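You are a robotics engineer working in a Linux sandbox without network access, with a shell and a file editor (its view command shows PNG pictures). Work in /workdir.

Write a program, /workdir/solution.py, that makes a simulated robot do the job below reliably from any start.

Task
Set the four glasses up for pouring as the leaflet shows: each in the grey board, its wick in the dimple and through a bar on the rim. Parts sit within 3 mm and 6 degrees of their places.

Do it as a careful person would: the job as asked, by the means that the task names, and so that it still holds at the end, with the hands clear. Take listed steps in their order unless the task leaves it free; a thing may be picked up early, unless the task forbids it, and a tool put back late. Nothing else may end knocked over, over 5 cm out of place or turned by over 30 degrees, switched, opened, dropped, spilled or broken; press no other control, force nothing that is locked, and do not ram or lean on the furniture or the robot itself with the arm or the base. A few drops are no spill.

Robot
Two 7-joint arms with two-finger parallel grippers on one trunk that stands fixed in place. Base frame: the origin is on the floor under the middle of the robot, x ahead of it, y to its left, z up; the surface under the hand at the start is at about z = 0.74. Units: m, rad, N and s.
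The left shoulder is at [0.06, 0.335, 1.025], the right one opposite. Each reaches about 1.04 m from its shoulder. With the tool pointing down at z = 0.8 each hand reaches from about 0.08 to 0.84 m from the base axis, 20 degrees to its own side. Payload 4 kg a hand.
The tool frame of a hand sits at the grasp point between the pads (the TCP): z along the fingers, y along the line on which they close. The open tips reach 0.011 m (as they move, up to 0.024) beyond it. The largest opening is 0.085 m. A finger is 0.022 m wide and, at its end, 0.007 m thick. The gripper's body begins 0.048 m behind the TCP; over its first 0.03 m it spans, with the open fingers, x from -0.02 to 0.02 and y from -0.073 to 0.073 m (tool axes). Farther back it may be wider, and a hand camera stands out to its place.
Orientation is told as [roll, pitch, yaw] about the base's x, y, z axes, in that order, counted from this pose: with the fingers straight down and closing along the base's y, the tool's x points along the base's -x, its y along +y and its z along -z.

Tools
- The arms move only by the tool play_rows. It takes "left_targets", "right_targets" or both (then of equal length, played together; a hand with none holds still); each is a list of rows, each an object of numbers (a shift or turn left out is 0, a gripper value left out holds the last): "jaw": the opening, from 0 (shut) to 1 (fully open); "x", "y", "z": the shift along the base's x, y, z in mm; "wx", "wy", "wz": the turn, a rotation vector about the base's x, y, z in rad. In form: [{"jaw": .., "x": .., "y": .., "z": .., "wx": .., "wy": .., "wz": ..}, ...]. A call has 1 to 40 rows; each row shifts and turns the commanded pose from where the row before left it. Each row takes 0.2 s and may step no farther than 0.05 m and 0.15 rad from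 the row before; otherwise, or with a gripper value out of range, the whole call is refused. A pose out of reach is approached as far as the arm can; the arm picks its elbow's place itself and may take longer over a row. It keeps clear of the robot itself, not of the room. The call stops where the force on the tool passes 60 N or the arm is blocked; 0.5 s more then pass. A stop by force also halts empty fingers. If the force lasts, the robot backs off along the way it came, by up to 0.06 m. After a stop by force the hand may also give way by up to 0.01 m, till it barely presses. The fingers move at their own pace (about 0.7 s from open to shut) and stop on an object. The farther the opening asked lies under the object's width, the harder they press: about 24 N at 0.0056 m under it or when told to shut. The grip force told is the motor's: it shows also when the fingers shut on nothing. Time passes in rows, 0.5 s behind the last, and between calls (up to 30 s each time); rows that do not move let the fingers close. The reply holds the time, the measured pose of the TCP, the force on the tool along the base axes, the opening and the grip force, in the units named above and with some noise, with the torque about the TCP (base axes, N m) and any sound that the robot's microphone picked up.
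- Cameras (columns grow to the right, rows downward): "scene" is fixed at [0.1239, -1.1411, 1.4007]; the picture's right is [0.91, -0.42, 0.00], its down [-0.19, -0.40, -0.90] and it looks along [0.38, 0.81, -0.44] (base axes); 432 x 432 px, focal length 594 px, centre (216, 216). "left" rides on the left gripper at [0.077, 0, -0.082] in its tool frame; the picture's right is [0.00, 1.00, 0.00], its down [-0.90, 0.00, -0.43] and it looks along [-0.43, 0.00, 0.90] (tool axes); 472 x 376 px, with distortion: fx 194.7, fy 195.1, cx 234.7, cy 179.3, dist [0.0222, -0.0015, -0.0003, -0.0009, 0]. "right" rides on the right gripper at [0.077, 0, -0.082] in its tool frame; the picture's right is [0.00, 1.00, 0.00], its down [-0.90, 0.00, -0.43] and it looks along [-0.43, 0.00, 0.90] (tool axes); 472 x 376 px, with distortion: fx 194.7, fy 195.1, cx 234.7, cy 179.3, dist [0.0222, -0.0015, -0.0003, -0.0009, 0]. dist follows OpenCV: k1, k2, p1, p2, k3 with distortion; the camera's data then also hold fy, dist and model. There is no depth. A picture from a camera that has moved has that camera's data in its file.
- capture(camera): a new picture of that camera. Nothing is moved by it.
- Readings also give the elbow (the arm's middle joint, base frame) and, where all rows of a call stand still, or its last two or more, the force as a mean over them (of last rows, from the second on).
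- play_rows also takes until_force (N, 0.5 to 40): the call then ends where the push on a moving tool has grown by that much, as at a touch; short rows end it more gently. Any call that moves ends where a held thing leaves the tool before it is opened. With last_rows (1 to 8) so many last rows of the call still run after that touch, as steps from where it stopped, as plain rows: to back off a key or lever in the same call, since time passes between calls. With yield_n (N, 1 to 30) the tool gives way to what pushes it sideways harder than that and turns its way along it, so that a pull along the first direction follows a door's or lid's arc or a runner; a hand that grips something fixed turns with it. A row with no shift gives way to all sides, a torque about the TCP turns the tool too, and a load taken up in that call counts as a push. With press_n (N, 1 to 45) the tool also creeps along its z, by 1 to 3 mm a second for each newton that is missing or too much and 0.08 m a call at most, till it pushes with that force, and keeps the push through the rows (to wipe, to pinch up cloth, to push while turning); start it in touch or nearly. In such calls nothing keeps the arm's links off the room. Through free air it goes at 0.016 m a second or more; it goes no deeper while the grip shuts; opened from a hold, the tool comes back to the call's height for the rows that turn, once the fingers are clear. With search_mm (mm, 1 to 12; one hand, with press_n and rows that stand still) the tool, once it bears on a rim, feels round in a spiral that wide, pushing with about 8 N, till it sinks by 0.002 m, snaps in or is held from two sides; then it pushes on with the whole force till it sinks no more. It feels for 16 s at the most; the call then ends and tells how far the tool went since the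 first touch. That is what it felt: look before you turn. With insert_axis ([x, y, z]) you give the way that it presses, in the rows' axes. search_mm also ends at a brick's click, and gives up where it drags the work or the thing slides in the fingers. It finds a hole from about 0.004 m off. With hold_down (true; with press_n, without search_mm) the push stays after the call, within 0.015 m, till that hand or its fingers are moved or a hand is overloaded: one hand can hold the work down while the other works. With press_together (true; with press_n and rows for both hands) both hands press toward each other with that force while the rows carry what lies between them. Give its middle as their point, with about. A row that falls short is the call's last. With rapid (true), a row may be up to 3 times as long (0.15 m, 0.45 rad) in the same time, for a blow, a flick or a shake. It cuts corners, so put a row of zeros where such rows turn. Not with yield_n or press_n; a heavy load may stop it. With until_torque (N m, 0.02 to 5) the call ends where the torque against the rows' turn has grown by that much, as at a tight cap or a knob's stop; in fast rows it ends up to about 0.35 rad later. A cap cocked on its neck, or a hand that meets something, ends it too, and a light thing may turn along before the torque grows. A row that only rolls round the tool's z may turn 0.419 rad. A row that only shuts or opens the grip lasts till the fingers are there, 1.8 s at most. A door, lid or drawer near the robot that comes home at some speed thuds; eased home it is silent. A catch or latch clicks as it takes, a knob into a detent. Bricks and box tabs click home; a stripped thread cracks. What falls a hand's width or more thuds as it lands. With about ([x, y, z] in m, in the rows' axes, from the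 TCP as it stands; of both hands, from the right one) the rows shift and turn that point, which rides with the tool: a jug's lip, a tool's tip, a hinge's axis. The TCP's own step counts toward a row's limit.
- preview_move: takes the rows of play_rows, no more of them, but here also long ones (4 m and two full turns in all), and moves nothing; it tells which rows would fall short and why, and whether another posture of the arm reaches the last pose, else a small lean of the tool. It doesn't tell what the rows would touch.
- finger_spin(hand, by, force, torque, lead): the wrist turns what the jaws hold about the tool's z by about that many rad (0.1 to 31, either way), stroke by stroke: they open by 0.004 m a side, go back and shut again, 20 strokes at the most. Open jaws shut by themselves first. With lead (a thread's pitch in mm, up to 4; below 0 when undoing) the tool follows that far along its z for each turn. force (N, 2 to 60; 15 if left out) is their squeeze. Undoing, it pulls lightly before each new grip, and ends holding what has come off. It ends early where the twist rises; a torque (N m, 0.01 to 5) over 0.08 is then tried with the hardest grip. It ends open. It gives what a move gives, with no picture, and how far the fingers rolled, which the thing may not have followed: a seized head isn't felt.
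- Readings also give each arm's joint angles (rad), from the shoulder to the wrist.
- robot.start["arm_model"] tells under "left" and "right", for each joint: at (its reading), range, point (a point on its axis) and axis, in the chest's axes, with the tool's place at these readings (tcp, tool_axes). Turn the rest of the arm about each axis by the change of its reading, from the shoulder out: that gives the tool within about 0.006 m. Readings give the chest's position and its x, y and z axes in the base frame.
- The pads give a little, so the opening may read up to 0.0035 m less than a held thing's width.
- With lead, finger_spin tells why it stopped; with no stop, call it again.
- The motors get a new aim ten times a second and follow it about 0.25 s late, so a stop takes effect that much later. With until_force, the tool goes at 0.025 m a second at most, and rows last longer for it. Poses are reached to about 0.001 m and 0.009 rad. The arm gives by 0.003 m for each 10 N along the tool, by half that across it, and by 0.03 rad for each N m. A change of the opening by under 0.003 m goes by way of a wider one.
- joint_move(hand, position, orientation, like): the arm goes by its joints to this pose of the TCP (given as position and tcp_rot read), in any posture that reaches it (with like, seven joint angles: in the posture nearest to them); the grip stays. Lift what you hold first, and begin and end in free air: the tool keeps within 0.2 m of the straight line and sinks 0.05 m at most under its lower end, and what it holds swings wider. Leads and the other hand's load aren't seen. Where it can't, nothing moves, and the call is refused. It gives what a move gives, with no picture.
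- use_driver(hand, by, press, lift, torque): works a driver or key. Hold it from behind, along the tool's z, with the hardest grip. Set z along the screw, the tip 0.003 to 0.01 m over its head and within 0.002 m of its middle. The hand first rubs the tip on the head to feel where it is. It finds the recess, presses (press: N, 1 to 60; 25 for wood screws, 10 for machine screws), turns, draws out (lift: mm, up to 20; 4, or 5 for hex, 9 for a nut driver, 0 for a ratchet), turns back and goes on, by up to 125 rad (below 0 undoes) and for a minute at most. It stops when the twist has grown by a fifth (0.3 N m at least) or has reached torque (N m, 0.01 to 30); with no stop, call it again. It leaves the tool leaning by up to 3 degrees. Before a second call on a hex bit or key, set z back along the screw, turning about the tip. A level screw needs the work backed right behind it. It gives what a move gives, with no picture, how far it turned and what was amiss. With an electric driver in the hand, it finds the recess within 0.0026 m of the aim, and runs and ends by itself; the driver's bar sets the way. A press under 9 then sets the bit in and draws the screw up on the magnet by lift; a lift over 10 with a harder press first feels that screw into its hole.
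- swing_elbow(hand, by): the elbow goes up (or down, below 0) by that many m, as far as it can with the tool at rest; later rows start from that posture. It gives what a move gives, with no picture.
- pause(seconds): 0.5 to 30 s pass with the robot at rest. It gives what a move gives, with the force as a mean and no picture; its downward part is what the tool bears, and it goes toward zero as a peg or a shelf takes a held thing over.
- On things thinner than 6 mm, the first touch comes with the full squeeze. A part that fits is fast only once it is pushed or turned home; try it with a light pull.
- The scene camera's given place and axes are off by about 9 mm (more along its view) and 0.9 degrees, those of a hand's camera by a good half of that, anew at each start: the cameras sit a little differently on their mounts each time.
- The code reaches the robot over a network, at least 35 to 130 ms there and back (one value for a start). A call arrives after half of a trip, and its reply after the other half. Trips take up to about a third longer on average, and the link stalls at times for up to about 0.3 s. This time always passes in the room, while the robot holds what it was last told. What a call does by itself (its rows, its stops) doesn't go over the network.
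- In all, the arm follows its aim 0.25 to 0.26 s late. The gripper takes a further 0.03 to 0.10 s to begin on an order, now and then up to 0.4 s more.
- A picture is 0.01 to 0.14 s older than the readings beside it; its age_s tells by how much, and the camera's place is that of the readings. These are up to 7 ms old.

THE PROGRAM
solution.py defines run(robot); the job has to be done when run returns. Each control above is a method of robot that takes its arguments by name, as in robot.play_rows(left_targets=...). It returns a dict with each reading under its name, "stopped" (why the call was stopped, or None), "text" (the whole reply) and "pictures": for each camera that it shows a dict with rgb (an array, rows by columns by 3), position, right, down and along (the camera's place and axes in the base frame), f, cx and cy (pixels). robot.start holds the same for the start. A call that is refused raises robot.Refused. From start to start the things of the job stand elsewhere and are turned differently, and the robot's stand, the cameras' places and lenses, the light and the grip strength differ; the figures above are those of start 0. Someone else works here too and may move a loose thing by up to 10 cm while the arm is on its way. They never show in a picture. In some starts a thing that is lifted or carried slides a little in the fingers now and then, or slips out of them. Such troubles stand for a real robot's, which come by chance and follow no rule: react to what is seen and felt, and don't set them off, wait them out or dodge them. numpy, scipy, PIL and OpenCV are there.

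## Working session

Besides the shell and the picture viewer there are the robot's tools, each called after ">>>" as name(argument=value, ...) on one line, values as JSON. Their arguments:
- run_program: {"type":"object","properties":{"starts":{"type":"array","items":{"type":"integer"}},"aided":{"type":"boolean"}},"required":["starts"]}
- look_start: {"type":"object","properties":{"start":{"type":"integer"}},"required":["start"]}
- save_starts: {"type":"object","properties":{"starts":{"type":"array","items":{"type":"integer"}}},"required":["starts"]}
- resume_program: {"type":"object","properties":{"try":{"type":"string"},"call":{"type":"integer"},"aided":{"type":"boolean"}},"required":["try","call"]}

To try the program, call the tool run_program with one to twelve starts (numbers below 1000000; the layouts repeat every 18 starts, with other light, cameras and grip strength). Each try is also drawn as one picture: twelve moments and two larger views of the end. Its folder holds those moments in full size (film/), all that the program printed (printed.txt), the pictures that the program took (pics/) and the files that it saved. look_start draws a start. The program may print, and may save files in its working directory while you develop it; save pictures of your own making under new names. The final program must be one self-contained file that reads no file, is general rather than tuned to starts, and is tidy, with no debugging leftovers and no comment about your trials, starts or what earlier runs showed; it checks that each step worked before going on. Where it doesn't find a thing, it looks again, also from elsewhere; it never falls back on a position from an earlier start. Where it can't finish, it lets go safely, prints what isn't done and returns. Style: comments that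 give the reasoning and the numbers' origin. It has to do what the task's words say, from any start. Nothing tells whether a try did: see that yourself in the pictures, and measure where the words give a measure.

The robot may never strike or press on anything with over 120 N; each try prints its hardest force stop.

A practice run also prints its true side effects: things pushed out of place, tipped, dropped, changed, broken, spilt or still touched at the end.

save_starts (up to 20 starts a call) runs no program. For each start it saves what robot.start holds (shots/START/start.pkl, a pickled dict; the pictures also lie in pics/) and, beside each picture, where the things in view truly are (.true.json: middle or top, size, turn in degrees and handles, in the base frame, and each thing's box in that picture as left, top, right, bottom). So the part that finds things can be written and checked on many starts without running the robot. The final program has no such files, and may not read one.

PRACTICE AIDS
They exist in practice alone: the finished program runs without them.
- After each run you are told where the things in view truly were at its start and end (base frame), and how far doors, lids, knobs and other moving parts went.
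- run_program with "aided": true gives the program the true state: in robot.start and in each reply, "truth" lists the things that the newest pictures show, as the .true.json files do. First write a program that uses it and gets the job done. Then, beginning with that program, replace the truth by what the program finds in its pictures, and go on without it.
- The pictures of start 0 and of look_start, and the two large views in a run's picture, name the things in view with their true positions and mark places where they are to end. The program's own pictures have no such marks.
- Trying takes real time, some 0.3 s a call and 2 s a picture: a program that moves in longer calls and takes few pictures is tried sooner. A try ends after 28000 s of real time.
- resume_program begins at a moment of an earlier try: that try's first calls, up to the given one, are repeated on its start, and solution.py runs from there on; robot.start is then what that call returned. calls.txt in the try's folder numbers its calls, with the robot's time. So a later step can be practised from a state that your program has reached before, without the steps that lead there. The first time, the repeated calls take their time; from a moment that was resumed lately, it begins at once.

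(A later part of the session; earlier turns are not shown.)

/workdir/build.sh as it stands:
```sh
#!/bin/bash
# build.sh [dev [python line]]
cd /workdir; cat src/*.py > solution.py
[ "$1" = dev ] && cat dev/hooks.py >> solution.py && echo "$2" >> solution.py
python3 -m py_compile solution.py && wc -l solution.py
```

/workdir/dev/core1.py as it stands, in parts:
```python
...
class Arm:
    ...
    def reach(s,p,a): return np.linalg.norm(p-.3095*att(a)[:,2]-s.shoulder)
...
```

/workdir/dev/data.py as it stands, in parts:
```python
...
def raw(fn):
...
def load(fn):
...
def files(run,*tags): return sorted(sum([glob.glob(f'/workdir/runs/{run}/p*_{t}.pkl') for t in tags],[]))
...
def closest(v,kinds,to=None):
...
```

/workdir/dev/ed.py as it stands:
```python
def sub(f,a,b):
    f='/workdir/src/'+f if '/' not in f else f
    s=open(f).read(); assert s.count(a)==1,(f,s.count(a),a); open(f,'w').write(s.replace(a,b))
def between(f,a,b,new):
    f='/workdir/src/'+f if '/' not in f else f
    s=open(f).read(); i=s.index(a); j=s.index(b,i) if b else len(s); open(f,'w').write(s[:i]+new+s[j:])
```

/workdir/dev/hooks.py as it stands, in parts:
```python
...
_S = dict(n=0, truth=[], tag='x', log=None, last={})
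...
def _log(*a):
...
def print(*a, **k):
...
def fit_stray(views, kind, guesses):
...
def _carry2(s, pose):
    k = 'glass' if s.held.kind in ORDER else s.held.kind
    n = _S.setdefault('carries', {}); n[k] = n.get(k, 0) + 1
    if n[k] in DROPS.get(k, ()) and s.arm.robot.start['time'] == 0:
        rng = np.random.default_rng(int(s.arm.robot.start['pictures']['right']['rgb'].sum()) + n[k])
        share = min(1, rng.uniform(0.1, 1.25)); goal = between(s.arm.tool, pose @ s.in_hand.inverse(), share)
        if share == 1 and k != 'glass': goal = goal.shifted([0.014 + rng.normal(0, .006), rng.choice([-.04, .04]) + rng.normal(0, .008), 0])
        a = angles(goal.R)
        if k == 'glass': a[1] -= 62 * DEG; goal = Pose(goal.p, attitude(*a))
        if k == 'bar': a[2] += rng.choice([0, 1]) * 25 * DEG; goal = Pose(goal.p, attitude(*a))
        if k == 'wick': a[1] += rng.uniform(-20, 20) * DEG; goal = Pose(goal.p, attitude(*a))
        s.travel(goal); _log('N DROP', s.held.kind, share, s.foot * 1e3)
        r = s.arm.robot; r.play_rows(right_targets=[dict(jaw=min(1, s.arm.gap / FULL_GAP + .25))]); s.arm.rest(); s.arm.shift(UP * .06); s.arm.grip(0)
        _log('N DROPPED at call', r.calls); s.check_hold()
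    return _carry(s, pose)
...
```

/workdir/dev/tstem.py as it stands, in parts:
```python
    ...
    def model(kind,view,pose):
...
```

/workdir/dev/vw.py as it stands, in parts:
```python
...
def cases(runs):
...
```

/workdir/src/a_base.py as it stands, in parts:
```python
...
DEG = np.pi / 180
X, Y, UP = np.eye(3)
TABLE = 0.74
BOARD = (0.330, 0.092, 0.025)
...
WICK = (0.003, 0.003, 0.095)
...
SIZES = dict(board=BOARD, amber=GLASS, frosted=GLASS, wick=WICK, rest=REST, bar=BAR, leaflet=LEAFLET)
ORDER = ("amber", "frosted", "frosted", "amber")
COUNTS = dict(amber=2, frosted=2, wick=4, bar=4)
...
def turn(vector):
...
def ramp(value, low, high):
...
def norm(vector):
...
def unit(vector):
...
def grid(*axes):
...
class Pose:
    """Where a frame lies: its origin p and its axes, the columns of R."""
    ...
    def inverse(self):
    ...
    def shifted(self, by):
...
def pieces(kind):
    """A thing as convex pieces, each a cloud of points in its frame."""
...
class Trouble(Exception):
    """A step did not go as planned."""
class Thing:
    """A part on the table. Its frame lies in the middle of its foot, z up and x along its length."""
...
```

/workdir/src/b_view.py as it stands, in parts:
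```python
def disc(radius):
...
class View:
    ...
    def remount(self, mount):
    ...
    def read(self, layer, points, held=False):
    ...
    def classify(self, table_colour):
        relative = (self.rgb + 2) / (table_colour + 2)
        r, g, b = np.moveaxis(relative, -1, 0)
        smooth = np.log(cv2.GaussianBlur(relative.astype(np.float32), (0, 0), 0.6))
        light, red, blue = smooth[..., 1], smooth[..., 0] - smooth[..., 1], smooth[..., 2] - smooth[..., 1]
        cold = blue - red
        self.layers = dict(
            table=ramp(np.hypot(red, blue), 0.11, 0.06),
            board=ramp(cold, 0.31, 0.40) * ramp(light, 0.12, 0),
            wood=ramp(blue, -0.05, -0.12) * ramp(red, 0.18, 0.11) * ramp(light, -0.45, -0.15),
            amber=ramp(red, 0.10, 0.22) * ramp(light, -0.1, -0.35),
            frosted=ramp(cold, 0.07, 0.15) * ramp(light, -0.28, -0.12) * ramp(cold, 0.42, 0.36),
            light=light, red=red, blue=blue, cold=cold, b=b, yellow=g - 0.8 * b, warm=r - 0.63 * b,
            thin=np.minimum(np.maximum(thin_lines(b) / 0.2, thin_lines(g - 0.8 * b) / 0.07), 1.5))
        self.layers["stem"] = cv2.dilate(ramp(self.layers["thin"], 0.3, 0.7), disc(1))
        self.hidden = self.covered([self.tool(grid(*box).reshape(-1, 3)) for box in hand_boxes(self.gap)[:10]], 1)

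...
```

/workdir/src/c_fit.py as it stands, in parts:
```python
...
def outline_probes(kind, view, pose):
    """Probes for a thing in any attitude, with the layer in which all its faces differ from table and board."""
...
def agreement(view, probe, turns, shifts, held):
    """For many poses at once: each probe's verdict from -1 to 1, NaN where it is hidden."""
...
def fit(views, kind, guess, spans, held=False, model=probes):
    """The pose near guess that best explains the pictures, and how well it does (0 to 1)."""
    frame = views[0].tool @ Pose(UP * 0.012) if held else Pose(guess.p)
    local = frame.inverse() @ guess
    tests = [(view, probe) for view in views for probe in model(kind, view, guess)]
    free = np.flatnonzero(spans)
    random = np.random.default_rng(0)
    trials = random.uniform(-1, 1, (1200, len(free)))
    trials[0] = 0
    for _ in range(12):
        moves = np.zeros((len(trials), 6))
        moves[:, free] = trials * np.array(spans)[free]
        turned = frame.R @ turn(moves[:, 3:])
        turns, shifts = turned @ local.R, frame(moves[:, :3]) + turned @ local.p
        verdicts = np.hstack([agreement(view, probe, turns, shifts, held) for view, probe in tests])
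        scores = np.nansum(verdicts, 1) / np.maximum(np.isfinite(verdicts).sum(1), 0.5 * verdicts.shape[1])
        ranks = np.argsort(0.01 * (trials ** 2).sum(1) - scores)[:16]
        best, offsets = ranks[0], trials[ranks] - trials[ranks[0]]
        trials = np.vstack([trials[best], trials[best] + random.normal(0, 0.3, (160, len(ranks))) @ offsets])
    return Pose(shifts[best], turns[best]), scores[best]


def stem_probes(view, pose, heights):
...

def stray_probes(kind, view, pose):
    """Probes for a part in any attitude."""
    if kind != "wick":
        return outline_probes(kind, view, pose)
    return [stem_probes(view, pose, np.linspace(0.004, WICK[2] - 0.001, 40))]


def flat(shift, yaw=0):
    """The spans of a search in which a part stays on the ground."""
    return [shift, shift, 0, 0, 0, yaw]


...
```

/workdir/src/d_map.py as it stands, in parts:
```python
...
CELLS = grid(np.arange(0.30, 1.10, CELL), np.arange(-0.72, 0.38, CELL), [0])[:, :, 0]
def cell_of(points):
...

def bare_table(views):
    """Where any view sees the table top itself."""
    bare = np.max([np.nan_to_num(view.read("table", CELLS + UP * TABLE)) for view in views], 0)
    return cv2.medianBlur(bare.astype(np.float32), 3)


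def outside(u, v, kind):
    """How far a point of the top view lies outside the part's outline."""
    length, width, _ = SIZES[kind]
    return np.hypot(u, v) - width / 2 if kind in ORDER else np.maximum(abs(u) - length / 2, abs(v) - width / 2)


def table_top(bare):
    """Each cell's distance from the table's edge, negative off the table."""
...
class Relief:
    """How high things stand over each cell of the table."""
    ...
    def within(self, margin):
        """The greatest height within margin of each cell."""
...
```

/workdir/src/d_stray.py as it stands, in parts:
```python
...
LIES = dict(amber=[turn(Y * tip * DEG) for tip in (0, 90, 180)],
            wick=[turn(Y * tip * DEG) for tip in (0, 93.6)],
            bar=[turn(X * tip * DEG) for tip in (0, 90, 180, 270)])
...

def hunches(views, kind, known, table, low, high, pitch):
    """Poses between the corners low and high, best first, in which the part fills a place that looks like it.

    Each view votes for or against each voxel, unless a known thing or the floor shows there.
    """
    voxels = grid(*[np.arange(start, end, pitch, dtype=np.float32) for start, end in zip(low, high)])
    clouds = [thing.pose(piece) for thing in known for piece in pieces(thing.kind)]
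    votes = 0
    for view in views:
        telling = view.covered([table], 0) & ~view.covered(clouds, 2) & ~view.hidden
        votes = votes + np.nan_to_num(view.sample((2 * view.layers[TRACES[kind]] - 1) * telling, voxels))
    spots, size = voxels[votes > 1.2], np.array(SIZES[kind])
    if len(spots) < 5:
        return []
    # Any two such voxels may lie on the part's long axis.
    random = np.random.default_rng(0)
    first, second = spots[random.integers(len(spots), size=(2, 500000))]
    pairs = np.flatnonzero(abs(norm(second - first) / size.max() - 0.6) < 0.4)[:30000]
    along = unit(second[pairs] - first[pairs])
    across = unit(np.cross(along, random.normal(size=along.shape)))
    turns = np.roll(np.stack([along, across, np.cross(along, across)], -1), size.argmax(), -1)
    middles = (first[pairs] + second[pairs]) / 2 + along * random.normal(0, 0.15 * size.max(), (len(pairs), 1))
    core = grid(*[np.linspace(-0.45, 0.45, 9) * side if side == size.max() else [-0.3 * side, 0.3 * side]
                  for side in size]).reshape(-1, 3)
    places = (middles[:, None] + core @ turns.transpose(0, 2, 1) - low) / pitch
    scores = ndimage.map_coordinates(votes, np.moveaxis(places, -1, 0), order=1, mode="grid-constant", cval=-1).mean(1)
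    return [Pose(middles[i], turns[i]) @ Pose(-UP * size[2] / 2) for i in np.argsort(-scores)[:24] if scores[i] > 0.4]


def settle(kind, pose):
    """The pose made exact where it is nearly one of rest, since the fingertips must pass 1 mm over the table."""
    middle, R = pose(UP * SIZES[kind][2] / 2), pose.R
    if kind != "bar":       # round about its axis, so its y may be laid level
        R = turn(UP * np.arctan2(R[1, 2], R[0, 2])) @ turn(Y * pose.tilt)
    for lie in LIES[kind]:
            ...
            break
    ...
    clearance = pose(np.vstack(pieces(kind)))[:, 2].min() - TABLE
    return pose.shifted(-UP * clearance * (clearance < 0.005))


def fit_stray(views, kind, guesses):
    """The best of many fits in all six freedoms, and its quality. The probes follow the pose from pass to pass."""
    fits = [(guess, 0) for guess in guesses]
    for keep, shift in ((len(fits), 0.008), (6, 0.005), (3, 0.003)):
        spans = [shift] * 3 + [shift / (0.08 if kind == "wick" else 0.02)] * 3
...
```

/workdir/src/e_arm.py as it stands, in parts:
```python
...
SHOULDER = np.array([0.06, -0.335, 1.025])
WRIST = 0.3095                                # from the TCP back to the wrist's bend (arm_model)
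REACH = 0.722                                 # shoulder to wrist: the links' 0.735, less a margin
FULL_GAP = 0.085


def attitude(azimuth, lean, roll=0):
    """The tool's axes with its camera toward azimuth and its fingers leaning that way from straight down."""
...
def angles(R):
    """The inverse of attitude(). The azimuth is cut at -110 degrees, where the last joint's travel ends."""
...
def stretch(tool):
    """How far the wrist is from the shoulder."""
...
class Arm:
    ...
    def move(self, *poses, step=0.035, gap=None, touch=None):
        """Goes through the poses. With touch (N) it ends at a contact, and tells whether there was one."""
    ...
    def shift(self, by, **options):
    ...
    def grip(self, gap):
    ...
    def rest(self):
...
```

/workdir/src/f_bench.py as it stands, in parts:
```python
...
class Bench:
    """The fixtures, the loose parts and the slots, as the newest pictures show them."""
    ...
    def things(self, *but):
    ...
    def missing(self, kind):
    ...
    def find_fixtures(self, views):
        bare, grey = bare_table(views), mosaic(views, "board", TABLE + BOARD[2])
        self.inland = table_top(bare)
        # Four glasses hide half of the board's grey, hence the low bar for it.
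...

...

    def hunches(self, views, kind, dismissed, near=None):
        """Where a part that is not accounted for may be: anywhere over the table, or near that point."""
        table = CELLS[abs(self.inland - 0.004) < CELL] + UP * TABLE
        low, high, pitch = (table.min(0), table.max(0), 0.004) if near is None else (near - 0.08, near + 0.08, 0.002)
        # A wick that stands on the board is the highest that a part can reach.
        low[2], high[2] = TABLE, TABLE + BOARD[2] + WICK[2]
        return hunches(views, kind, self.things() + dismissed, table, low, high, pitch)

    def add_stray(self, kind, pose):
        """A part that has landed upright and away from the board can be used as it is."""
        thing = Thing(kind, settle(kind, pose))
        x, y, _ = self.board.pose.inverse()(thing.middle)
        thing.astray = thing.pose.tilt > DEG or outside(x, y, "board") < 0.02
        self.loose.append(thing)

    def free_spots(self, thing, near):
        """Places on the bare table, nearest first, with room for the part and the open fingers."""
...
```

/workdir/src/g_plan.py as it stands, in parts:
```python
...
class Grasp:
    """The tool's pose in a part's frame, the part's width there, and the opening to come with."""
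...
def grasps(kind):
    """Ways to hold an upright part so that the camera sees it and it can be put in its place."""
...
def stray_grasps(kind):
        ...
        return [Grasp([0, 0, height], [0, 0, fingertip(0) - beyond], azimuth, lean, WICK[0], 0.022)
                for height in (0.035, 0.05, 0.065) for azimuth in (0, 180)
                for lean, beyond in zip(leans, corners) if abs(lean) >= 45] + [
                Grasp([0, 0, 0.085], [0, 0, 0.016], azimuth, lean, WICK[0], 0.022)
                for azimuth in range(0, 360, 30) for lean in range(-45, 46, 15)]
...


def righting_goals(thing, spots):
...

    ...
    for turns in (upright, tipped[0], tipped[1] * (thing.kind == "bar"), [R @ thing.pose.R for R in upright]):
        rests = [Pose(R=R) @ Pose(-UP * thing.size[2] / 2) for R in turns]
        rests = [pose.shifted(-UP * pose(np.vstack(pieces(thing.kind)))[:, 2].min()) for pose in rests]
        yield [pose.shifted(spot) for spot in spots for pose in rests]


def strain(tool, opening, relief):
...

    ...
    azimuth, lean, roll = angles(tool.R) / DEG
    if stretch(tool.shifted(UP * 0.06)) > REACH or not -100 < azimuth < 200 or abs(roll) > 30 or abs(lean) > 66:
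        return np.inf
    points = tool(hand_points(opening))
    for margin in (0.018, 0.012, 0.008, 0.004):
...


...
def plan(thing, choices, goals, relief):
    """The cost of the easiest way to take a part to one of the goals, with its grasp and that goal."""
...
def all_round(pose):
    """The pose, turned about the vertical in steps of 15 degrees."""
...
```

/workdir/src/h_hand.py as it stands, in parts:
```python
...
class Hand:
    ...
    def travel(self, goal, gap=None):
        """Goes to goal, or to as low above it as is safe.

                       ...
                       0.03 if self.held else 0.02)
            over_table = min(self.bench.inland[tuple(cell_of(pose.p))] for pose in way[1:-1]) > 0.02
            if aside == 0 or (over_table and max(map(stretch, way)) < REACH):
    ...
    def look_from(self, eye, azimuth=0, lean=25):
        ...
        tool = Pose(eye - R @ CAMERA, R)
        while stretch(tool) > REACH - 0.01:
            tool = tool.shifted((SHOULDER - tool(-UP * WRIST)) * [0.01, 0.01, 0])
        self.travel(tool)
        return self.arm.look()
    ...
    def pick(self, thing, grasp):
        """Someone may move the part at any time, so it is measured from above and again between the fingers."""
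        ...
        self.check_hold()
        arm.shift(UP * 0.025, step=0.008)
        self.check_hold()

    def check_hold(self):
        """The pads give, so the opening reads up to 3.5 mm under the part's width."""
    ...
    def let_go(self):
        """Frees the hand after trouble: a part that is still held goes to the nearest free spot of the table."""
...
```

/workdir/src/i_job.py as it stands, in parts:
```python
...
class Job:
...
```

View /workdir/v/a.png

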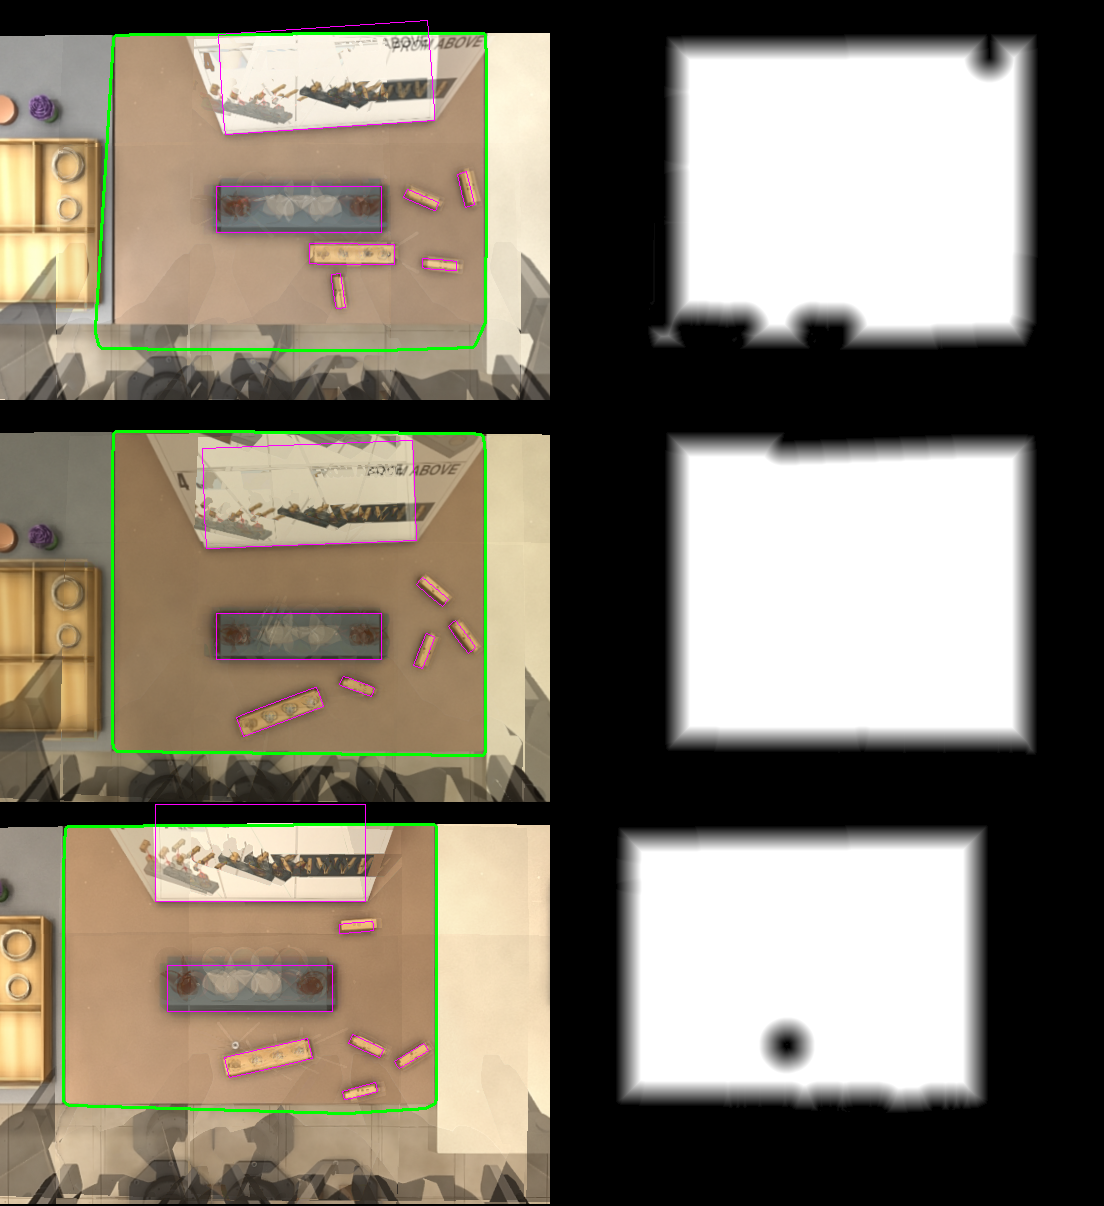

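```bash
cd /workdir; export OMP_NUM_THREADS=1; cat > /tmp/t.py <<'E'
exec(open('dev/data.py').read())
import warnings; warnings.simplefilter('ignore')
for d in sorted(glob.glob('runs/0*')):
    run=d[5:]; fs=files(run,'survey')[:6]
    if len(fs)<6 or run[:3] in ('006','007'): continue
    try: vs=[load(f) for f in fs]
    except Exception as e: print(run,e); continue
    m=raw(files(run,'refind')[0]).d['mount'] if files(run,'refind') else np.zeros(6)
    for v in vs: v.remount(Pose(m[:3],turn(m[3:])))
    tb=[t for v in vs for t in v.truth if t['name']=='pouring board'][0]['centre']
    A=np.array([v.read('table',CELLS+UP*TABLE) for v in vs]); s=''
    for bare in (bare_table(vs), cv2.medianBlur(np.nan_to_num(np.nanmin(A,0)).astype(np.float32),3)):
        P=CELLS[table_top(bare)>0]-tb; s+=f"  x {P[:,0].min()*1e3:.0f}..{P[:,0].max()*1e3:.0f} y {P[:,1].min()*1e3:.0f}..{P[:,1].max()*1e3:.0f}"
    # floor hue
    F=grid(np.arange(tb[0]-.34,tb[0]-.30,.005),np.arange(-.4,0,.005),[TABLE]).reshape(-1,3)
    f=[np.nanmedian([v.read(l,F) for v in vs]) for l in ('red','blue','light')]
    print(run,tb[:2],s,np.round(f,2))
E
python3 /tmp/t.py 2>&1 | tail -40
```

```text
008_start2 [0.63, -0.22]   x -284..432 y -378..372  x -230..432 y -368..370 [-0.09  0.07 -0.29]
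008_start6 [0.73, -0.17]   x -236..326 y -372..370  x -228..320 y -370..370 [-0.11  0.08  0.29]
009_start10 [0.73, -0.17]   x -254..348 y -372..380  x -228..348 y -370..368 [-0.1   0.07  0.26]
009_start12 [0.68, -0.12]   x -286..370 y -372..370  x -226..370 y -370..370 [-0.1   0.06  0.07]
009_start14 [0.63, -0.17]   x -230..448 y -370..370  x -228..380 y -370..370 [-0.11  0.06 -0.56]
009_start17 [0.68, -0.22]   x -238..392 y -402..370  x -228..392 y -368..370 [-0.1   0.07  0.17]
009_start24 [0.73, -0.17]   x -236..330 y -372..378  x -228..330 y -370..370 [-0.11  0.07  0.26]
009_start3 [0.68, -0.22]   x -238..374 y -372..372  x -228..374 y -370..370 [-0.09  0.05  0.04]
009_start5 [0.63, -0.12]   x -230..440 y -370..370  x -228..440 y -370..370 [-0.11  0.06 -0.17]
009_start7 [0.68, -0.12]   x -236..384 y -370..370  x -226..384 y -370..370 [-0.12  0.06  0.22]
009_start8 [0.63, -0.12]   x -230..438 y -372..372  x -226..396 y -370..370 [-0.11  0.07 -0.41]
009_start9 [0.63, -0.22]   x -230..444 y -374..370  x -226..444 y -370..370 [-0.09  0.05 -0.53]
014_start10 [0.73, -0.17]   x -258..350 y -370..380  x -228..350 y -370..368 [-0.1   0.08  0.28]
014_start12 [0.68, -0.12]   x -278..370 y -372..370  x -226..370 y -370..370 [-0.1   0.06  0.08]
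014_start6 [0.73, -0.17]   x -240..326 y -372..370  x -228..326 y -372..368 [-0.11  0.08  0.33]
014_start8 [0.63, -0.12]   x -230..440 y -372..372  x -226..398 y -370..370 [-0.12  0.07 -0.53]
015_start10 [0.73, -0.17]   x -256..348 y -372..380  x -228..348 y -370..368 [-0.1   0.08  0.28]
015_start12 [0.68, -0.12]   x -286..370 y -372..370  x -226..368 y -370..370 [-0.1   0.06  0.08]
015_start6 [0.73, -0.17]   x -238..326 y -372..370  x -228..326 y -370..368 [-0.11  0.08  0.28]
015_start8 [0.63, -0.12]   x -230..440 y -372..372  x -226..398 y -370..370 [-0.11  0.07 -0.54]
016_start12 [0.68, -0.12]   x -286..354 y -372..370  x -226..354 y -370..370 [-0.1   0.06  0.09]
017_start0 [0.73, -0.12]   x -264..352 y -372..372  x -228..352 y -370..368 [-0.1   0.08  0.28]
017_start1 [0.63, -0.22]   x -230..438 y -372..372  x -226..436 y -370..368 [-0.11  0.07 -0.65]
017_start2 [0.63, -0.22]   x -282..430 y -376..372  x -228..430 y -370..372 [-0.1   0.08 -0.32]
017_start3 [0.68, -0.22]   x -234..372 y -372..370  x -228..372 y -370..370 [-0.09  0.06  0.02]
```

```bash
cd /workdir; export OMP_NUM_THREADS=1; python3 - <<'E'
exec(open('dev/ed.py').read())
between('d_map.py','def bare_table(views):','def outside(','''def bare_table(views, combine=np.fmax):
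    """Where any view sees the table top itself; with np.fmin, where all do that have the place in sight."""
    bare = combine.reduce([view.read("table", CELLS + UP * TABLE) for view in views])
    return cv2.medianBlur(np.nan_to_num(bare).astype(np.float32), 3)


''')
sub('f_bench.py','self.inland = table_top(bare)','self.inland = table_top(bare_table(views, np.fmin))     # the floor is nearly of the same hue')
sub('b_view.py','''        self.layers["stem"] =''','''        background = (cv2.medianBlur(self.rgb.astype(np.uint8), 25) + 2.0) / (table_colour + 2)
        self.layers["speck"] = np.minimum(norm(smooth - np.log(background)), 0.6)
        self.layers["stem"] =''')
between('c_fit.py','def stray_probes(','def flat(','''def tab_probes(kind, view, pose):
    """A tab mirrors light or dark, but unlike the wick's other end it is wide. One diameter shows from anywhere."""
    across = unit(np.cross(UP, pose.inverse()(view.camera.p)))
    points = np.outer(np.r_[np.linspace(-0.006, -0.004, 6), np.linspace(0.004, 0.006, 6)], across)
    return [("speck", np.stack([points, unit(points) * 0.011]) + UP * 0.0005, np.array([1, -1]) / 0.15)]


def stray_probes(kind, view, pose):
    """Probes for a part in any attitude. A line that goes on beyond a wick's ends counts against it."""
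    if kind != "wick":
        return outline_probes(kind, view, pose)
    heights = np.linspace(0.008, WICK[2] - 0.001, 40)
    layer, inner, weights = stem_probes(view, pose, heights)
    outer = stem_probes(view, pose, np.where(heights > WICK[2] / 2, 2 * WICK[2] + 0.001 - heights, -heights))[1]
    return [(layer, np.vstack([inner, outer]), np.r_[weights, -weights]), *tab_probes(kind, view, pose)]


''')
E
cat > dev/tw.py <<'E'
exec(open('dev/vw.py').read().split("if __name__")[0])
for f in ('e_arm','f_bench','g_plan'): exec(compile(open(f'src/{f}.py').read(),f,'exec'),G)
import time
C=[c for c in cases(['016_start12','017_start0','017_start1','017_start2','017_start3']) if c[1]=='wick']
def score(views,pose,model):
    v=np.hstack([agreement(w,p,pose.R[None],pose.p[None],False) for w in views for p in model('wick',w,pose)]); return np.nanmean(v)
B={}
for i in map(int,sys.argv[1:]):
    run,kind,fs,first,line=C[i]
    if run not in B:
        vs=[load(f) for f in files(run,'survey')[6:12]]; B[run]=Bench(); B[run].find_fixtures(vs)
    vs=[load(f) for f in fs]; b=B[run]; b.fixtures=[t for t in b.fixtures if t.kind=='leaflet']; t0=time.time()
    pose,q=fit_stray(vs,kind,b.hunches(vs,kind,[],first))
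    if pose is None: print(i,'none'); continue
    m=Thing(kind,pose).middle; vs[0].truth=sum([v.truth for v in vs],[]); t=closest(vs[0],('wick',),m)
    flip=pose@Pose(UP*WICK[2],turn(X*np.pi))
    print(i,f"{m*1e3} tilt {pose.tilt/DEG:.0f} ({t['tilt']}) err {(m-t['centre'])*1e3} q={q:.2f} tab={score(vs,pose,tab_probes):.2f} other end={score(vs,flip,tab_probes):.2f} {time.time()-t0:.1f}s",flush=True)
E
python3 dev/tw.py 0 1 2 3 6 7 11 12 14 16 18 19 > /tmp/a & python3 dev/tw.py 23 25 27 30 31 32 34 36 38 39 40 41 > /tmp/b; wait; cat /tmp/a /tmp/b
```

```text
0 [ 588.28 -173.67  751.48] tilt 91 (0) err [  3.28  50.33 -48.52] q=0.52 tab=0.49 other end=0.26 15.4s
1 [ 590.33 -330.25  744.1 ] tilt 91 (94) err [ 0.33 -0.25  0.1 ] q=0.78 tab=0.76 other end=0.19 13.8s
2 [ 601.38 -121.18  752.12] tilt 88 (0) err [ 14.38  15.82 -42.88] q=0.61 tab=0.60 other end=0.46 16.5s
3 [ 601.87 -123.85  752.34] tilt 89 (0) err [-15.13 -32.85 -34.66] q=0.61 tab=0.54 other end=0.13 14.8s
6 [ 653.31 -116.05  756.12] tilt 106 (109) err [-0.69 -1.05 -0.88] q=0.77 tab=0.76 other end=0.00 17.1s
7 [ 527.26 -142.13  743.72] tilt 91 (94) err [ 0.26  0.87 -0.28] q=0.77 tab=0.74 other end=0.23 16.4s
11 [537.95 -94.04 790.78] tilt 1 (0) err [-1.05 -0.04  3.78] q=0.60 tab=0.68 other end=-0.06 15.8s
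12 [ 526.7  -211.73  752.24] tilt 90 (0) err [-12.3    2.27 -34.76] q=0.60 tab=0.57 other end=-0.07 16.9s
14 [ 673.26 -235.75  766.16] tilt 94 (97) err [ 0.26  0.25 -0.84] q=0.70 tab=0.57 other end=0.08 16.3s
16 [ 671.93 -235.49  765.77] tilt 92 (97) err [-1.07  0.51 -1.23] q=0.70 tab=0.62 other end=0.14 17.4s
18 [ 810.85 -159.87  746.81] tilt 90 (95) err [159.85  -0.87 -22.19] q=0.46 tab=0.30 other end=-0.12 10.3s
19 [ 811.19 -220.03  752.54] tilt 86 (95) err [160.19 -61.03 -16.46] q=0.50 tab=0.47 other end=0.08 15.1s
23 [ 811.02 -219.45  752.34] tilt 86 (95) err [160.02 -60.45 -16.66] q=0.46 tab=0.41 other end=0.11 5.4s
25 [ 651.27 -157.88  768.74] tilt 92 (95) err [ 0.27  1.12 -0.26] q=0.66 tab=0.70 other end=0.10 14.4s
27 [ 589.48 -177.35  783.96] tilt 30 (30) err [-0.52  0.65 -1.04] q=0.74 tab=0.68 other end=-0.03 14.5s
30 [ 505.07 -294.72  791.27] tilt 1 (0) err [-0.93  0.28  4.27] q=0.61 tab=0.69 other end=0.23 16.1s
31 [ 814.86 -268.63  744.74] tilt 87 (95) err [ 163.86 -109.63  -24.26] q=0.47 tab=0.42 other end=-0.09 3.3s
32 [ 652.35 -158.93  767.42] tilt 94 (95) err [ 1.35  0.07 -1.58] q=0.65 tab=0.67 other end=0.13 14.9s
34 [ 651.28 -157.78  768.18] tilt 93 (95) err [ 0.28  1.22 -0.82] q=0.66 tab=0.71 other end=0.07 16.9s
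36 [ 651.37 -158.19  767.7 ] tilt 92 (95) err [ 0.37  0.81 -1.3 ] q=0.65 tab=0.69 other end=0.10 16.4s
38 none
39 [769.13  62.13 787.33] tilt 71 (78) err [105.13 216.13   8.33] q=0.66 tab=0.57 other end=0.20 16.2s
40 [627.35 113.68 768.42] tilt 90 (81) err [-31.65 258.68  -6.58] q=0.74 tab=0.70 other end=-0.07 17.2s
41 [639.33 114.17 768.3 ] tilt 89 (81) err [-19.67 259.17  -6.7 ] q=0.73 tab=0.70 other end=-0.12 17.2s
```

```bash
cd /workdir; export OMP_NUM_THREADS=1; grep -n "find_upright wick" runs/017_start0/log.txt | sed -n '30,70p' | cut -c1-120; cat runs/01[4-7]_*/log.txt | grep "find_upright wick" | python3 -c "
import sys,re,numpy as np
T=[];F=[]
for l in sys.stdin:
    m=re.search(r'd=([\d.]+) q=([-\d.]+) err \[(.*?)\] ttilt (\d+)',l)
    if m:
        e=np.linalg.norm(np.array(m[3].split(),float)); (T if e<4 and int(m[4])<3 else F).append((float(m[2]),float(m[1])))
T=np.array(T);F=np.array(F);print(len(T),np.percentile(T[:,0],[0,1,5,50]),T[:,1].max(),len(F),np.percentile(F[:,0],[50,95,99,100]));print(F[F[:,0]>.17])"
```

```text
461:N find_upright wick [ 595.2 -178.   748. ] tilt 0 d=1.3 q=0.50 err [-0.8  0.   0.5] ttilt 0
462:N find_upright wick [ 604.4 -219.1  748. ] tilt 0 d=0.4 q=0.47 err [-0.6 -0.1  0.5] ttilt 0
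463:N find_upright wick [ 586.7 -137.4  748. ] tilt 0 d=0.9 q=0.57 err [-0.3 -0.4  0.5] ttilt 0
464:N find_upright wick [ 604.8 -219.1  748. ] tilt 0 d=0.1 q=0.47 err [-0.2 -0.1  0.5] ttilt 0
465:N find_upright wick [ 595.1 -178.   748. ] tilt 0 d=0.5 q=0.50 err [-0.9  0.   0.5] ttilt 0
466:N find_upright wick [ 586.7 -137.4  748. ] tilt 0 d=0.7 q=0.57 err [-0.3 -0.4  0.5] ttilt 0
467:N find_upright wick [ 578.7 -102.8  748. ] tilt 0 d=6.7 q=0.09 err [-8.3 34.2  0.5] ttilt 0
586:N find_upright wick [ 598.6 -177.5  748. ] tilt 0 d=3.4 q=-0.06 err [-6.4 41.5  0.5] ttilt 0
587:N find_upright wick [ 604.8 -219.1  748. ] tilt 0 d=0.0 q=0.48 err [-0.2 -0.1  0.5] ttilt 0
588:N find_upright wick [ 604.8 -219.1  748. ] tilt 0 d=0.1 q=0.48 err [-0.2 -0.1  0.5] ttilt 0
589:N find_upright wick [ 598.6 -177.5  748. ] tilt 0 d=3.1 q=-0.06 err [-6.4 41.5  0.5] ttilt 0
590:N find_upright wick [ 589.3 -137.1  748. ] tilt 0 d=3.1 q=-0.05 err [-27.7 -46.1   8.5] ttilt 0
591:N find_upright wick [580.2 -96.8 748. ] tilt 0 d=3.6 q=-0.03 err [-36.8  -5.8   8.5] ttilt 0
672:N find_upright wick [ 604.9 -218.6  748. ] tilt 0 d=0.5 q=0.41 err [-0.1  0.4  0.5] ttilt 0
673:N find_upright wick [616.6 -92.  740. ] tilt 0 d=1.3 q=0.57 err [-0.4 -1.   0.5] ttilt 0
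674:N find_upright wick [ 604.9 -218.6  748. ] tilt 0 d=0.4 q=0.41 err [-0.1  0.4  0.5] ttilt 0
675:N find_upright wick [ 598.  -180.4  748. ] tilt 0 d=3.5 q=-0.04 err [-7.  38.6  0.5] ttilt 0
676:N find_upright wick [ 589.3 -137.   748. ] tilt 0 d=3.3 q=-0.07 err [-27.7 -46.    8.5] ttilt 0
677:N find_upright wick [581.3 -98.7 748. ] tilt 0 d=5.4 q=-0.03 err [-35.7  -7.7   8.5] ttilt 0
793:N find_upright wick [ 604.8 -218.5  748. ] tilt 0 d=0.1 q=0.47 err [-0.2  0.5  0.5] ttilt 0
794:N find_upright wick [ 650.7 -163.9  740. ] tilt 0 d=1.9 q=0.01 err [ -3.3 -48.9  30.5] ttilt 109
795:N find_upright wick [ 604.8 -218.6  748. ] tilt 0 d=0.2 q=0.47 err [-0.2  0.4  0.5] ttilt 0
796:N find_upright wick [ 597.  -175.8  748. ] tilt 0 d=2.6 q=-0.02 err [-8.  43.2  0.5] ttilt 0
797:N find_upright wick [ 589.7 -136.8  748. ] tilt 0 d=3.7 q=-0.05 err [-64.3 -21.8  38.5] ttilt 109
798:N find_upright wick [ 578.3 -109.9  748. ] tilt 0 d=14.1 q=0.20 err [-75.7   5.1  38.5] ttilt 109
885:N find_upright wick [ 578.6 -111.6  748. ] tilt 0 d=1.7 q=0.20 err [-75.4   3.4  38.5] ttilt 109
886:N find_upright wick [ 605.7 -222.4  748. ] tilt 0 d=2.8 q=-0.06 err [ -48.3 -107.4   38.5] ttilt 109
887:N find_upright wick [ 596.5 -174.9  748. ] tilt 0 d=3.8 q=-0.05 err [-57.5 -59.9  38.5] ttilt 109
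888:N find_upright wick [ 590.2 -137.8  748. ] tilt 0 d=3.7 q=-0.03 err [-63.8 -22.8  38.5] ttilt 109
889:N find_upright wick [581.3 -97.6 748. ] tilt 0 d=4.4 q=-0.02 err [-72.7  17.4  38.5] ttilt 109
944:N find_upright wick [ 578.8 -111.6  748. ] tilt 0 d=0.2 q=0.21 err [-75.2   3.4  38.5] ttilt 109
945:N find_upright wick [ 604.4 -226.7  748. ] tilt 0 d=6.7 q=0.02 err [ -49.6 -111.7   38.5] ttilt 109
946:N find_upright wick [ 599.3 -178.7  748. ] tilt 0 d=3.3 q=-0.06 err [-54.7 -63.7  38.5] ttilt 109
947:N find_upright wick [ 589.6 -138.4  748. ] tilt 0 d=3.2 q=-0.02 err [-64.4 -23.4  38.5] ttilt 109
948:N find_upright wick [ 579.7 -110.2  748. ] tilt 0 d=13.2 q=0.19 err [-74.3   4.8  38.5] ttilt 109
1003:N find_upright wick [ 578.7 -112.   748. ] tilt 0 d=0.4 q=0.20 err [-75.3   3.   38.5] ttilt 109
1004:N find_upright wick [ 605.4 -227.2  748. ] tilt 0 d=7.5 q=0.04 err [ -48.6 -112.2   38.5] ttilt 109
1005:N find_upright wick [ 589.6 -165.7  748. ] tilt 0 d=14.5 q=0.18 err [-64.4 -50.7  38.5] ttilt 109
1006:N find_upright wick [ 589.7 -137.9  748. ] tilt 0 d=3.3 q=-0.05 err [-64.3 -22.9  38.5] ttilt 109
1007:N find_upright wick [ 580.1 -104.7  748. ] tilt 0 d=8.4 q=0.03 err [-73.9  10.3  38.5] ttilt 109
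1145:N find_upright wick [ 605.  -227.4  748. ] tilt 0 d=7.8 q=0.03 err [-126.    13.6   -7.5] ttilt 0
348 [0.32   0.35   0.4035 0.51  ] 2.9 549 [0.01 0.21 0.22 0.25]
[[ 0.19 13.3 ]
 [ 0.2  14.2 ]
 [ 0.18 13.8 ]
 [ 0.18 13.5 ]
 [ 0.21 14.4 ]
 [ 0.22  1.1 ]
 [ 0.21 14.1 ]
 [ 0.22  0.2 ]
 [ 0.21  0.2 ]
 [ 0.22  0.  ]
 [ 0.21  0.4 ]
 [ 0.21  0.1 ]
 [ 0.22  0.2 ]
 [ 0.22  0.6 ]
 [ 0.18 14.1 ]
 [ 0.22  0.1 ]
 [ 0.21 14.1 ]
 [ 0.22  0.4 ]
 [ 0.22 14.4 ]
 [ 0.22  0.3 ]
 [ 0.22  0.3 ]
 [ 0.21  0.4 ]
 [ 0.23  0.3 ]
 [ 0.2  14.  ]
 [ 0.19 13.9 ]
 [ 0.2  14.6 ]
 [ 0.19 14.2 ]
 [ 0.22  1.3 ]
 [ 0.2   0.3 ]
 [ 0.22 14.7 ]
 [ 0.21  1.1 ]
 [ 0.22  0.3 ]
 [ 0.2   0.3 ]
 [ 0.2   0.8 ]
 [ 0.22  0.4 ]
 [ 0.18 14.  ]
 [ 0.24  1.1 ]
 [ 0.23  0.7 ]
 [ 0.2  14.6 ]
 [ 0.2  13.7 ]
 [ 0.22  0.2 ]
 [ 0.21  0.7 ]
 [ 0.19 13.9 ]
 [ 0.21  0.3 ]
 [ 0.21  0.6 ]
 [ 0.2  14.4 ]
 [ 0.18 13.6 ]
 [ 0.21  0.5 ]
 [ 0.22  0.7 ]
 [ 0.25  0.9 ]
 [ 0.21  0.6 ]
 [ 0.19 14.3 ]
 [ 0.2  13.9 ]
 [ 0.21  0.8 ]
 [ 0.2   0.2 ]
 [ 0.21  0.5 ]
 [ 0.21  0.4 ]
 [ 0.21  0.8 ]
 [ 0.21  2.  ]
 [ 0.22  0.7 ]
 [ 0.18 14.2 ]
 [ 0.2   0.7 ]
 [ 0.18 15.4 ]
 [ 0.18 14.2 ]
 [ 0.18 13.5 ]
 [ 0.22 15.1 ]
 [ 0.21  3.6 ]
 [ 0.22  0.7 ]
 [ 0.25  0.6 ]
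 [ 0.2   0.4 ]
 [ 0.18 14.1 ]
 [ 0.2  14.5 ]
 [ 0.18 14.2 ]
 [ 0.2  14.1 ]
 [ 0.2   1.7 ]
 [ 0.21  0.2 ]
 [ 0.19 13.2 ]
 [ 0.2   0.4 ]
 [ 0.18 14.5 ]
 [ 0.18 15.3 ]]
```

```bash
cd /workdir; export OMP_NUM_THREADS=1; python3 - <<'E'
exec(open('dev/ed.py').read())
sub('c_fit.py','''        trials = np.vstack([trials[best], trials[best] + random.normal(0, 0.3, (160, len(ranks))) @ offsets])
''','''        trials = np.vstack([trials[best], trials[best] + random.normal(0, 0.3, (160, len(ranks))) @ offsets])
        trials = trials.clip(-1.5, 1.5)
''')
sub('b_view.py','''        self.layers = dict(
            table''','''        wood = ramp(blue, -0.05, -0.12) * ramp(red, 0.18, 0.11) * ramp(light, -0.45, -0.15)
        self.layers = dict(
            table''')
sub('b_view.py','''            wood=ramp(blue, -0.05, -0.12) * ramp(red, 0.18, 0.11) * ramp(light, -0.45, -0.15),
''','')
sub('b_view.py','light=light, red=red, blue=blue, cold=cold, b=b,','wood=wood, red=red, blue=blue, b=b,')
sub('b_view.py','cv2.dilate(ramp(self.layers["thin"], 0.3, 0.7), disc(1))','cv2.dilate(ramp(self.layers["thin"], 0.3, 0.7) * (1 - wood), disc(1))')
sub('c_fit.py','heights = np.linspace(0.008, WICK[2] - 0.001, 40)','heights = np.linspace(0.011, WICK[2] - 0.001, 36)')
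sub('d_stray.py','def hunches(views, kind, known, table, low, high, pitch):','def hunches(views, kind, known, allowed, low, high, pitch):')
sub('d_stray.py','''    votes = 0
''','''    table, votes = CELLS[allowed ^ ndimage.binary_erosion(allowed)] + UP * TABLE, 0
''')
sub('d_stray.py','''    spots, size = voxels''','''    votes *= allowed[tuple(np.moveaxis(cell_of(voxels), -1, 0))]
    spots, size = voxels''')
sub('d_stray.py','np.argsort(-scores)[:24]','np.argsort(-scores)[:16]')
sub('d_stray.py','''((len(fits), 0.008), (6, 0.005), (3, 0.003))''','''((len(fits), 0.008), (4, 0.005), (2, 0.003))''')
sub('d_stray.py','(clearance < 0.005)','(clearance < 0.007)')
between('f_bench.py','    def hunches(self','    def add_stray','''    def hunches(self, views, kind, dismissed, near=None):
        """Where a part that is not accounted for may be: anywhere over the table, or near that point."""
        allowed = (self.inland > 0) & (Relief([thing for thing in self.fixtures if thing.kind == "leaflet"]).within(0.02) < TABLE + 0.001)
        corners = CELLS[allowed].min(0), CELLS[allowed].max(0)
        low, high, pitch = (*corners, 0.004) if near is None else (near - 0.08, near + 0.08, 0.002)
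        # A wick that stands on the board is the highest that a part can reach.
        low[2], high[2] = TABLE, TABLE + BOARD[2] + WICK[2]
        # Any part may lie on the board, and a wick in a glass.
        see_through = ("board", *ORDER) if kind == "wick" else ("board",)
        known = [thing for thing in self.things() if thing.kind not in see_through]
        return hunches(views, kind, known + dismissed, allowed, low, high, pitch)

''')
sub('f_bench.py','thing.astray = thing.pose.tilt > DEG or outside(x, y, "board") < 0.02','thing.astray = thing.pose.tilt > DEG or thing.pose.p[2] > TABLE + 0.001 or outside(x, y, "board") < 0.02')
sub('e_arm.py','''REACH = 0.722                                 # shoulder to wrist: the links' 0.735, less a margin
''','''REACH = 0.722                                 # shoulder to wrist: the links' 0.735, less a margin
FOLDED = 0.29                                 # the same: 0.24 with the elbow at its stop, and a margin
''')
sub('g_plan.py','''    if stretch(tool.shifted(UP * 0.06)) > REACH or not -100 < azimuth < 200 or abs(roll) > 30 or abs(lean) > 66:
        return np.inf
''','''    if not (FOLDED < stretch(tool.shifted(UP * 0.06)) < REACH and -100 < azimuth < 200 and abs(roll) < 30 and abs(lean) < 66):
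        return np.inf
''')
sub('g_plan.py','for height in (0.035, 0.05, 0.065) for azimuth','for height in (0.035, 0.05, 0.065, 0.08) for azimuth')
sub('h_hand.py','''        while stretch(tool) > REACH - 0.01:
            tool = tool.shifted((SHOULDER - tool(-UP * WRIST)) * [0.01, 0.01, 0])
''','''        while not FOLDED < stretch(tool) < REACH - 0.01:
            tool = tool.shifted((SHOULDER - tool(-UP * WRIST)) * [0.01, 0.01, 0] * np.sign(stretch(tool) - FOLDED))
''')
sub('h_hand.py','''        arm.shift(UP * 0.025, step=0.008)
        self.check_hold()
''','''        # A glass weighs 1 N. What takes much more is caught somewhere, or is something else.
        if arm.shift(UP * 0.025, step=0.008, touch=6 if thing.astray else None):
            self.held = None
            arm.move(target)
            arm.grip(grasp.opening)
            raise Trouble(f"the {name} does not come free")
        self.check_hold()
''')
sub('h_hand.py','''min(self.bench.inland[tuple(cell_of(pose.p))] for pose in way[1:-1]) > 0.02''','''min(self.bench.room[tuple(cell_of(pose.p))] for pose in way[1:-1]) > 0.03''')
sub('f_bench.py','''        self.inland = table_top(bare_table(views, np.fmin))''','''        self.inland = self.room = table_top(bare_table(views, np.fmin))''')
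s=open('dev/hooks.py').read()
s=s.replace("if k == 'glass': a[1] -= 62 * DEG; goal = Pose(goal.p, attitude(*a))","if k == 'glass': a[1] += rng.choice([0, 45]) * DEG; goal = Pose(goal.p, attitude(*a))")
s=s.replace("s.travel(goal); _log('N DROP'","try: s.travel(goal)\n        except Trouble: pass\n        _log('N DROP'")
s+='''
# scatter scenario: drop several parts at once, then recover
SCATTER = None
_fill = Job.fill_slots
def _fill2(s):
    if not SCATTER: return _fill(s)
    if _S.get('scattered') or s.arm.robot.start['time'] > 0:
        if any(s.bench.missing(k) for k in COUNTS) or any(t.astray for t in s.bench.loose): raise Trouble('strays left')
        return
    _S['scattered'] = True; h, b = s.hand, s.bench
    rng = np.random.default_rng(int(s.arm.robot.start['pictures']['right']['rgb'].sum()))
    for kind, where, tip in SCATTER:
        try:
            parts = [t for t in b.loose if t.kind == kind and not t.astray and not hasattr(t, 'done')]
            if where == 'board': p = b.board.pose([rng.uniform(-.15, .15), rng.uniform(-.05, .05), 0])
            else:
                spots = b.free_spots(Thing('amber', Pose()), np.array([.62, rng.uniform(-.45, .05), TABLE]))[:25]; p = spots[rng.integers(len(spots))]
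            goals = all_round(Pose(p + UP * .05))
            plans = [(*plan(part, grasps(kind), goals, Relief(b.things(part))), part) for part in parts]
            cost, grasp, goal, part = min(plans, key=lambda e: e[0]); h.pick(part, grasp)
            tool = goal @ h.in_hand.inverse(); a = angles(tool.R); a[0] += rng.uniform(-.5, .5)
            if kind == 'bar': a[2] += tip * DEG
            else: a[1] += tip * DEG
            try: h.travel(Pose(tool.p + UP * (.05 * (kind == 'bar')), attitude(*a)))
            except Trouble: pass
            _log('N DROP', kind, where, tip, h.foot * 1e3)
            s.arm.robot.play_rows(right_targets=[dict(jaw=min(1, s.arm.gap / FULL_GAP + .3))]); s.arm.rest(); s.arm.shift(UP * .06)
            part.pose = Pose(p); part.done = True; h.held = None
        except Trouble as e: _log('N scatter trouble', e); h.let_go()
    _log('N DROPPED at call', s.arm.robot.calls); raise Trouble('scattered')
Job.fill_slots = _fill2
'''
open('dev/hooks.py','w').write(s)
E
grep -n '"light"\|"cold"' src/*.py; sed -i 's/b.fixtures=\[t for t in b.fixtures if t.kind==.leaflet.\]; //' dev/tw.py
python3 dev/tw.py 0 1 2 3 6 7 11 12 14 16 18 19 > /tmp/a & python3 dev/tw.py 23 25 27 30 31 32 34 36 38 39 40 41 > /tmp/b; wait; cat /tmp/a /tmp/b
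```

```text
0 [ 584.75 -223.45  801.17] tilt 1 (0) err [-0.25  0.55  1.17] q=0.47 tab=0.37 other end=0.03 12.6s
1 [ 590.35 -330.26  744.02] tilt 91 (94) err [ 0.35 -0.26  0.02] q=0.78 tab=0.76 other end=0.20 12.0s
2 [616.95 -91.35 791.19] tilt 1 (0) err [-0.05 -0.35  4.19] q=0.65 tab=0.67 other end=0.06 11.4s
3 [ 649.24 -162.34  789.5 ] tilt 1 (0) err [-0.76 -0.34  2.5 ] q=0.63 tab=0.71 other end=-0.10 10.9s
6 [ 653.49 -116.17  755.88] tilt 106 (109) err [-0.51 -1.17 -1.12] q=0.77 tab=0.76 other end=0.00 10.2s
7 [ 527.32 -142.14  743.67] tilt 90 (94) err [ 0.32  0.86 -0.33] q=0.77 tab=0.74 other end=0.23 10.9s
11 [537.83 -94.14 789.89] tilt 1 (0) err [-1.17 -0.14  2.89] q=0.61 tab=0.69 other end=-0.04 10.1s
12 [ 538.97 -213.17  795.28] tilt 1 (0) err [-0.03  0.83  8.28] q=0.59 tab=0.58 other end=0.06 10.9s
14 [ 673.2  -235.69  765.95] tilt 94 (97) err [ 0.2   0.31 -1.05] q=0.70 tab=0.58 other end=0.08 10.7s
16 [ 672.03 -235.52  765.64] tilt 92 (97) err [-0.97  0.48 -1.36] q=0.70 tab=0.62 other end=0.14 11.5s
18 none
19 none
23 none
25 [ 651.26 -157.79  768.22] tilt 93 (95) err [ 0.26  1.21 -0.78] q=0.65 tab=0.70 other end=0.13 10.2s
27 [ 589.8  -177.37  783.81] tilt 30 (30) err [-0.2   0.63 -1.19] q=0.73 tab=0.69 other end=0.00 10.0s
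30 [ 504.99 -294.62  790.12] tilt 1 (0) err [-1.01  0.38  3.12] q=0.62 tab=0.70 other end=0.16 11.2s
31 none
32 [ 652.44 -158.86  767.62] tilt 94 (95) err [ 1.44  0.14 -1.38] q=0.65 tab=0.67 other end=0.13 10.9s
34 [ 651.23 -157.78  768.3 ] tilt 93 (95) err [ 0.23  1.22 -0.7 ] q=0.66 tab=0.71 other end=0.06 10.6s
36 [ 651.49 -158.16  767.53] tilt 92 (95) err [ 0.49  0.84 -1.47] q=0.65 tab=0.70 other end=0.11 10.2s
38 none
39 none
40 none
41 none
```

```bash
cd /workdir; python3 - <<'E'
exec(open('dev/ed.py').read())
between('d_stray.py','def settle(','def fit_stray','''def grounded(kind, middle, R):
    """The pose of a part with that attitude whose middle is over that point of the table."""
    pose = Pose(middle, R) @ Pose(-UP * SIZES[kind][2] / 2)
    return pose.shifted(UP * (TABLE - pose(np.vstack(pieces(kind)))[:, 2].min()))


def settle(kind, pose):
    """The pose made exact where it is nearly one of rest, since the fingertips must pass 1 mm over the table."""
    middle, R = pose(UP * SIZES[kind][2] / 2), pose.R
    if kind != "bar":       # round about its axis, so its y may be laid level
        R = turn(UP * np.arctan2(R[1, 2], R[0, 2])) @ turn(Y * pose.tilt)
    for lie in LIES[kind]:
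        level = Pose(R=R @ lie.T)
        resting = Thing(kind, grounded(kind, middle, turn(UP * level.yaw) @ lie))
        if level.tilt < (6 if kind == "wick" else 10) * DEG and abs(resting.middle[2] - middle[2]) < 0.007:
            return resting.pose
    return Pose(middle, R) @ Pose(-UP * SIZES[kind][2] / 2)


''')
sub('g_plan.py','''        rests = [Pose(R=R) @ Pose(-UP * thing.size[2] / 2) for R in turns]
        rests = [pose.shifted(-UP * pose(np.vstack(pieces(thing.kind)))[:, 2].min()) for pose in rests]
        yield [pose.shifted(spot) for spot in spots for pose in rests]''','''        yield [grounded(thing.kind, spot, R) for spot in spots for R in turns]''')
sub('g_plan.py','Grasp([0, 0, 0.085], [0, 0, 0.016]','Grasp([0, 0, 0.08], [0, 0, 0.016]')
E
./build.sh dev "SCATTER = [('amber','table',50),('frosted','table',50),('bar','table',29),('bar','table',-29)]; ROUNDS = 4"
```

```text
1480 solution.py
```

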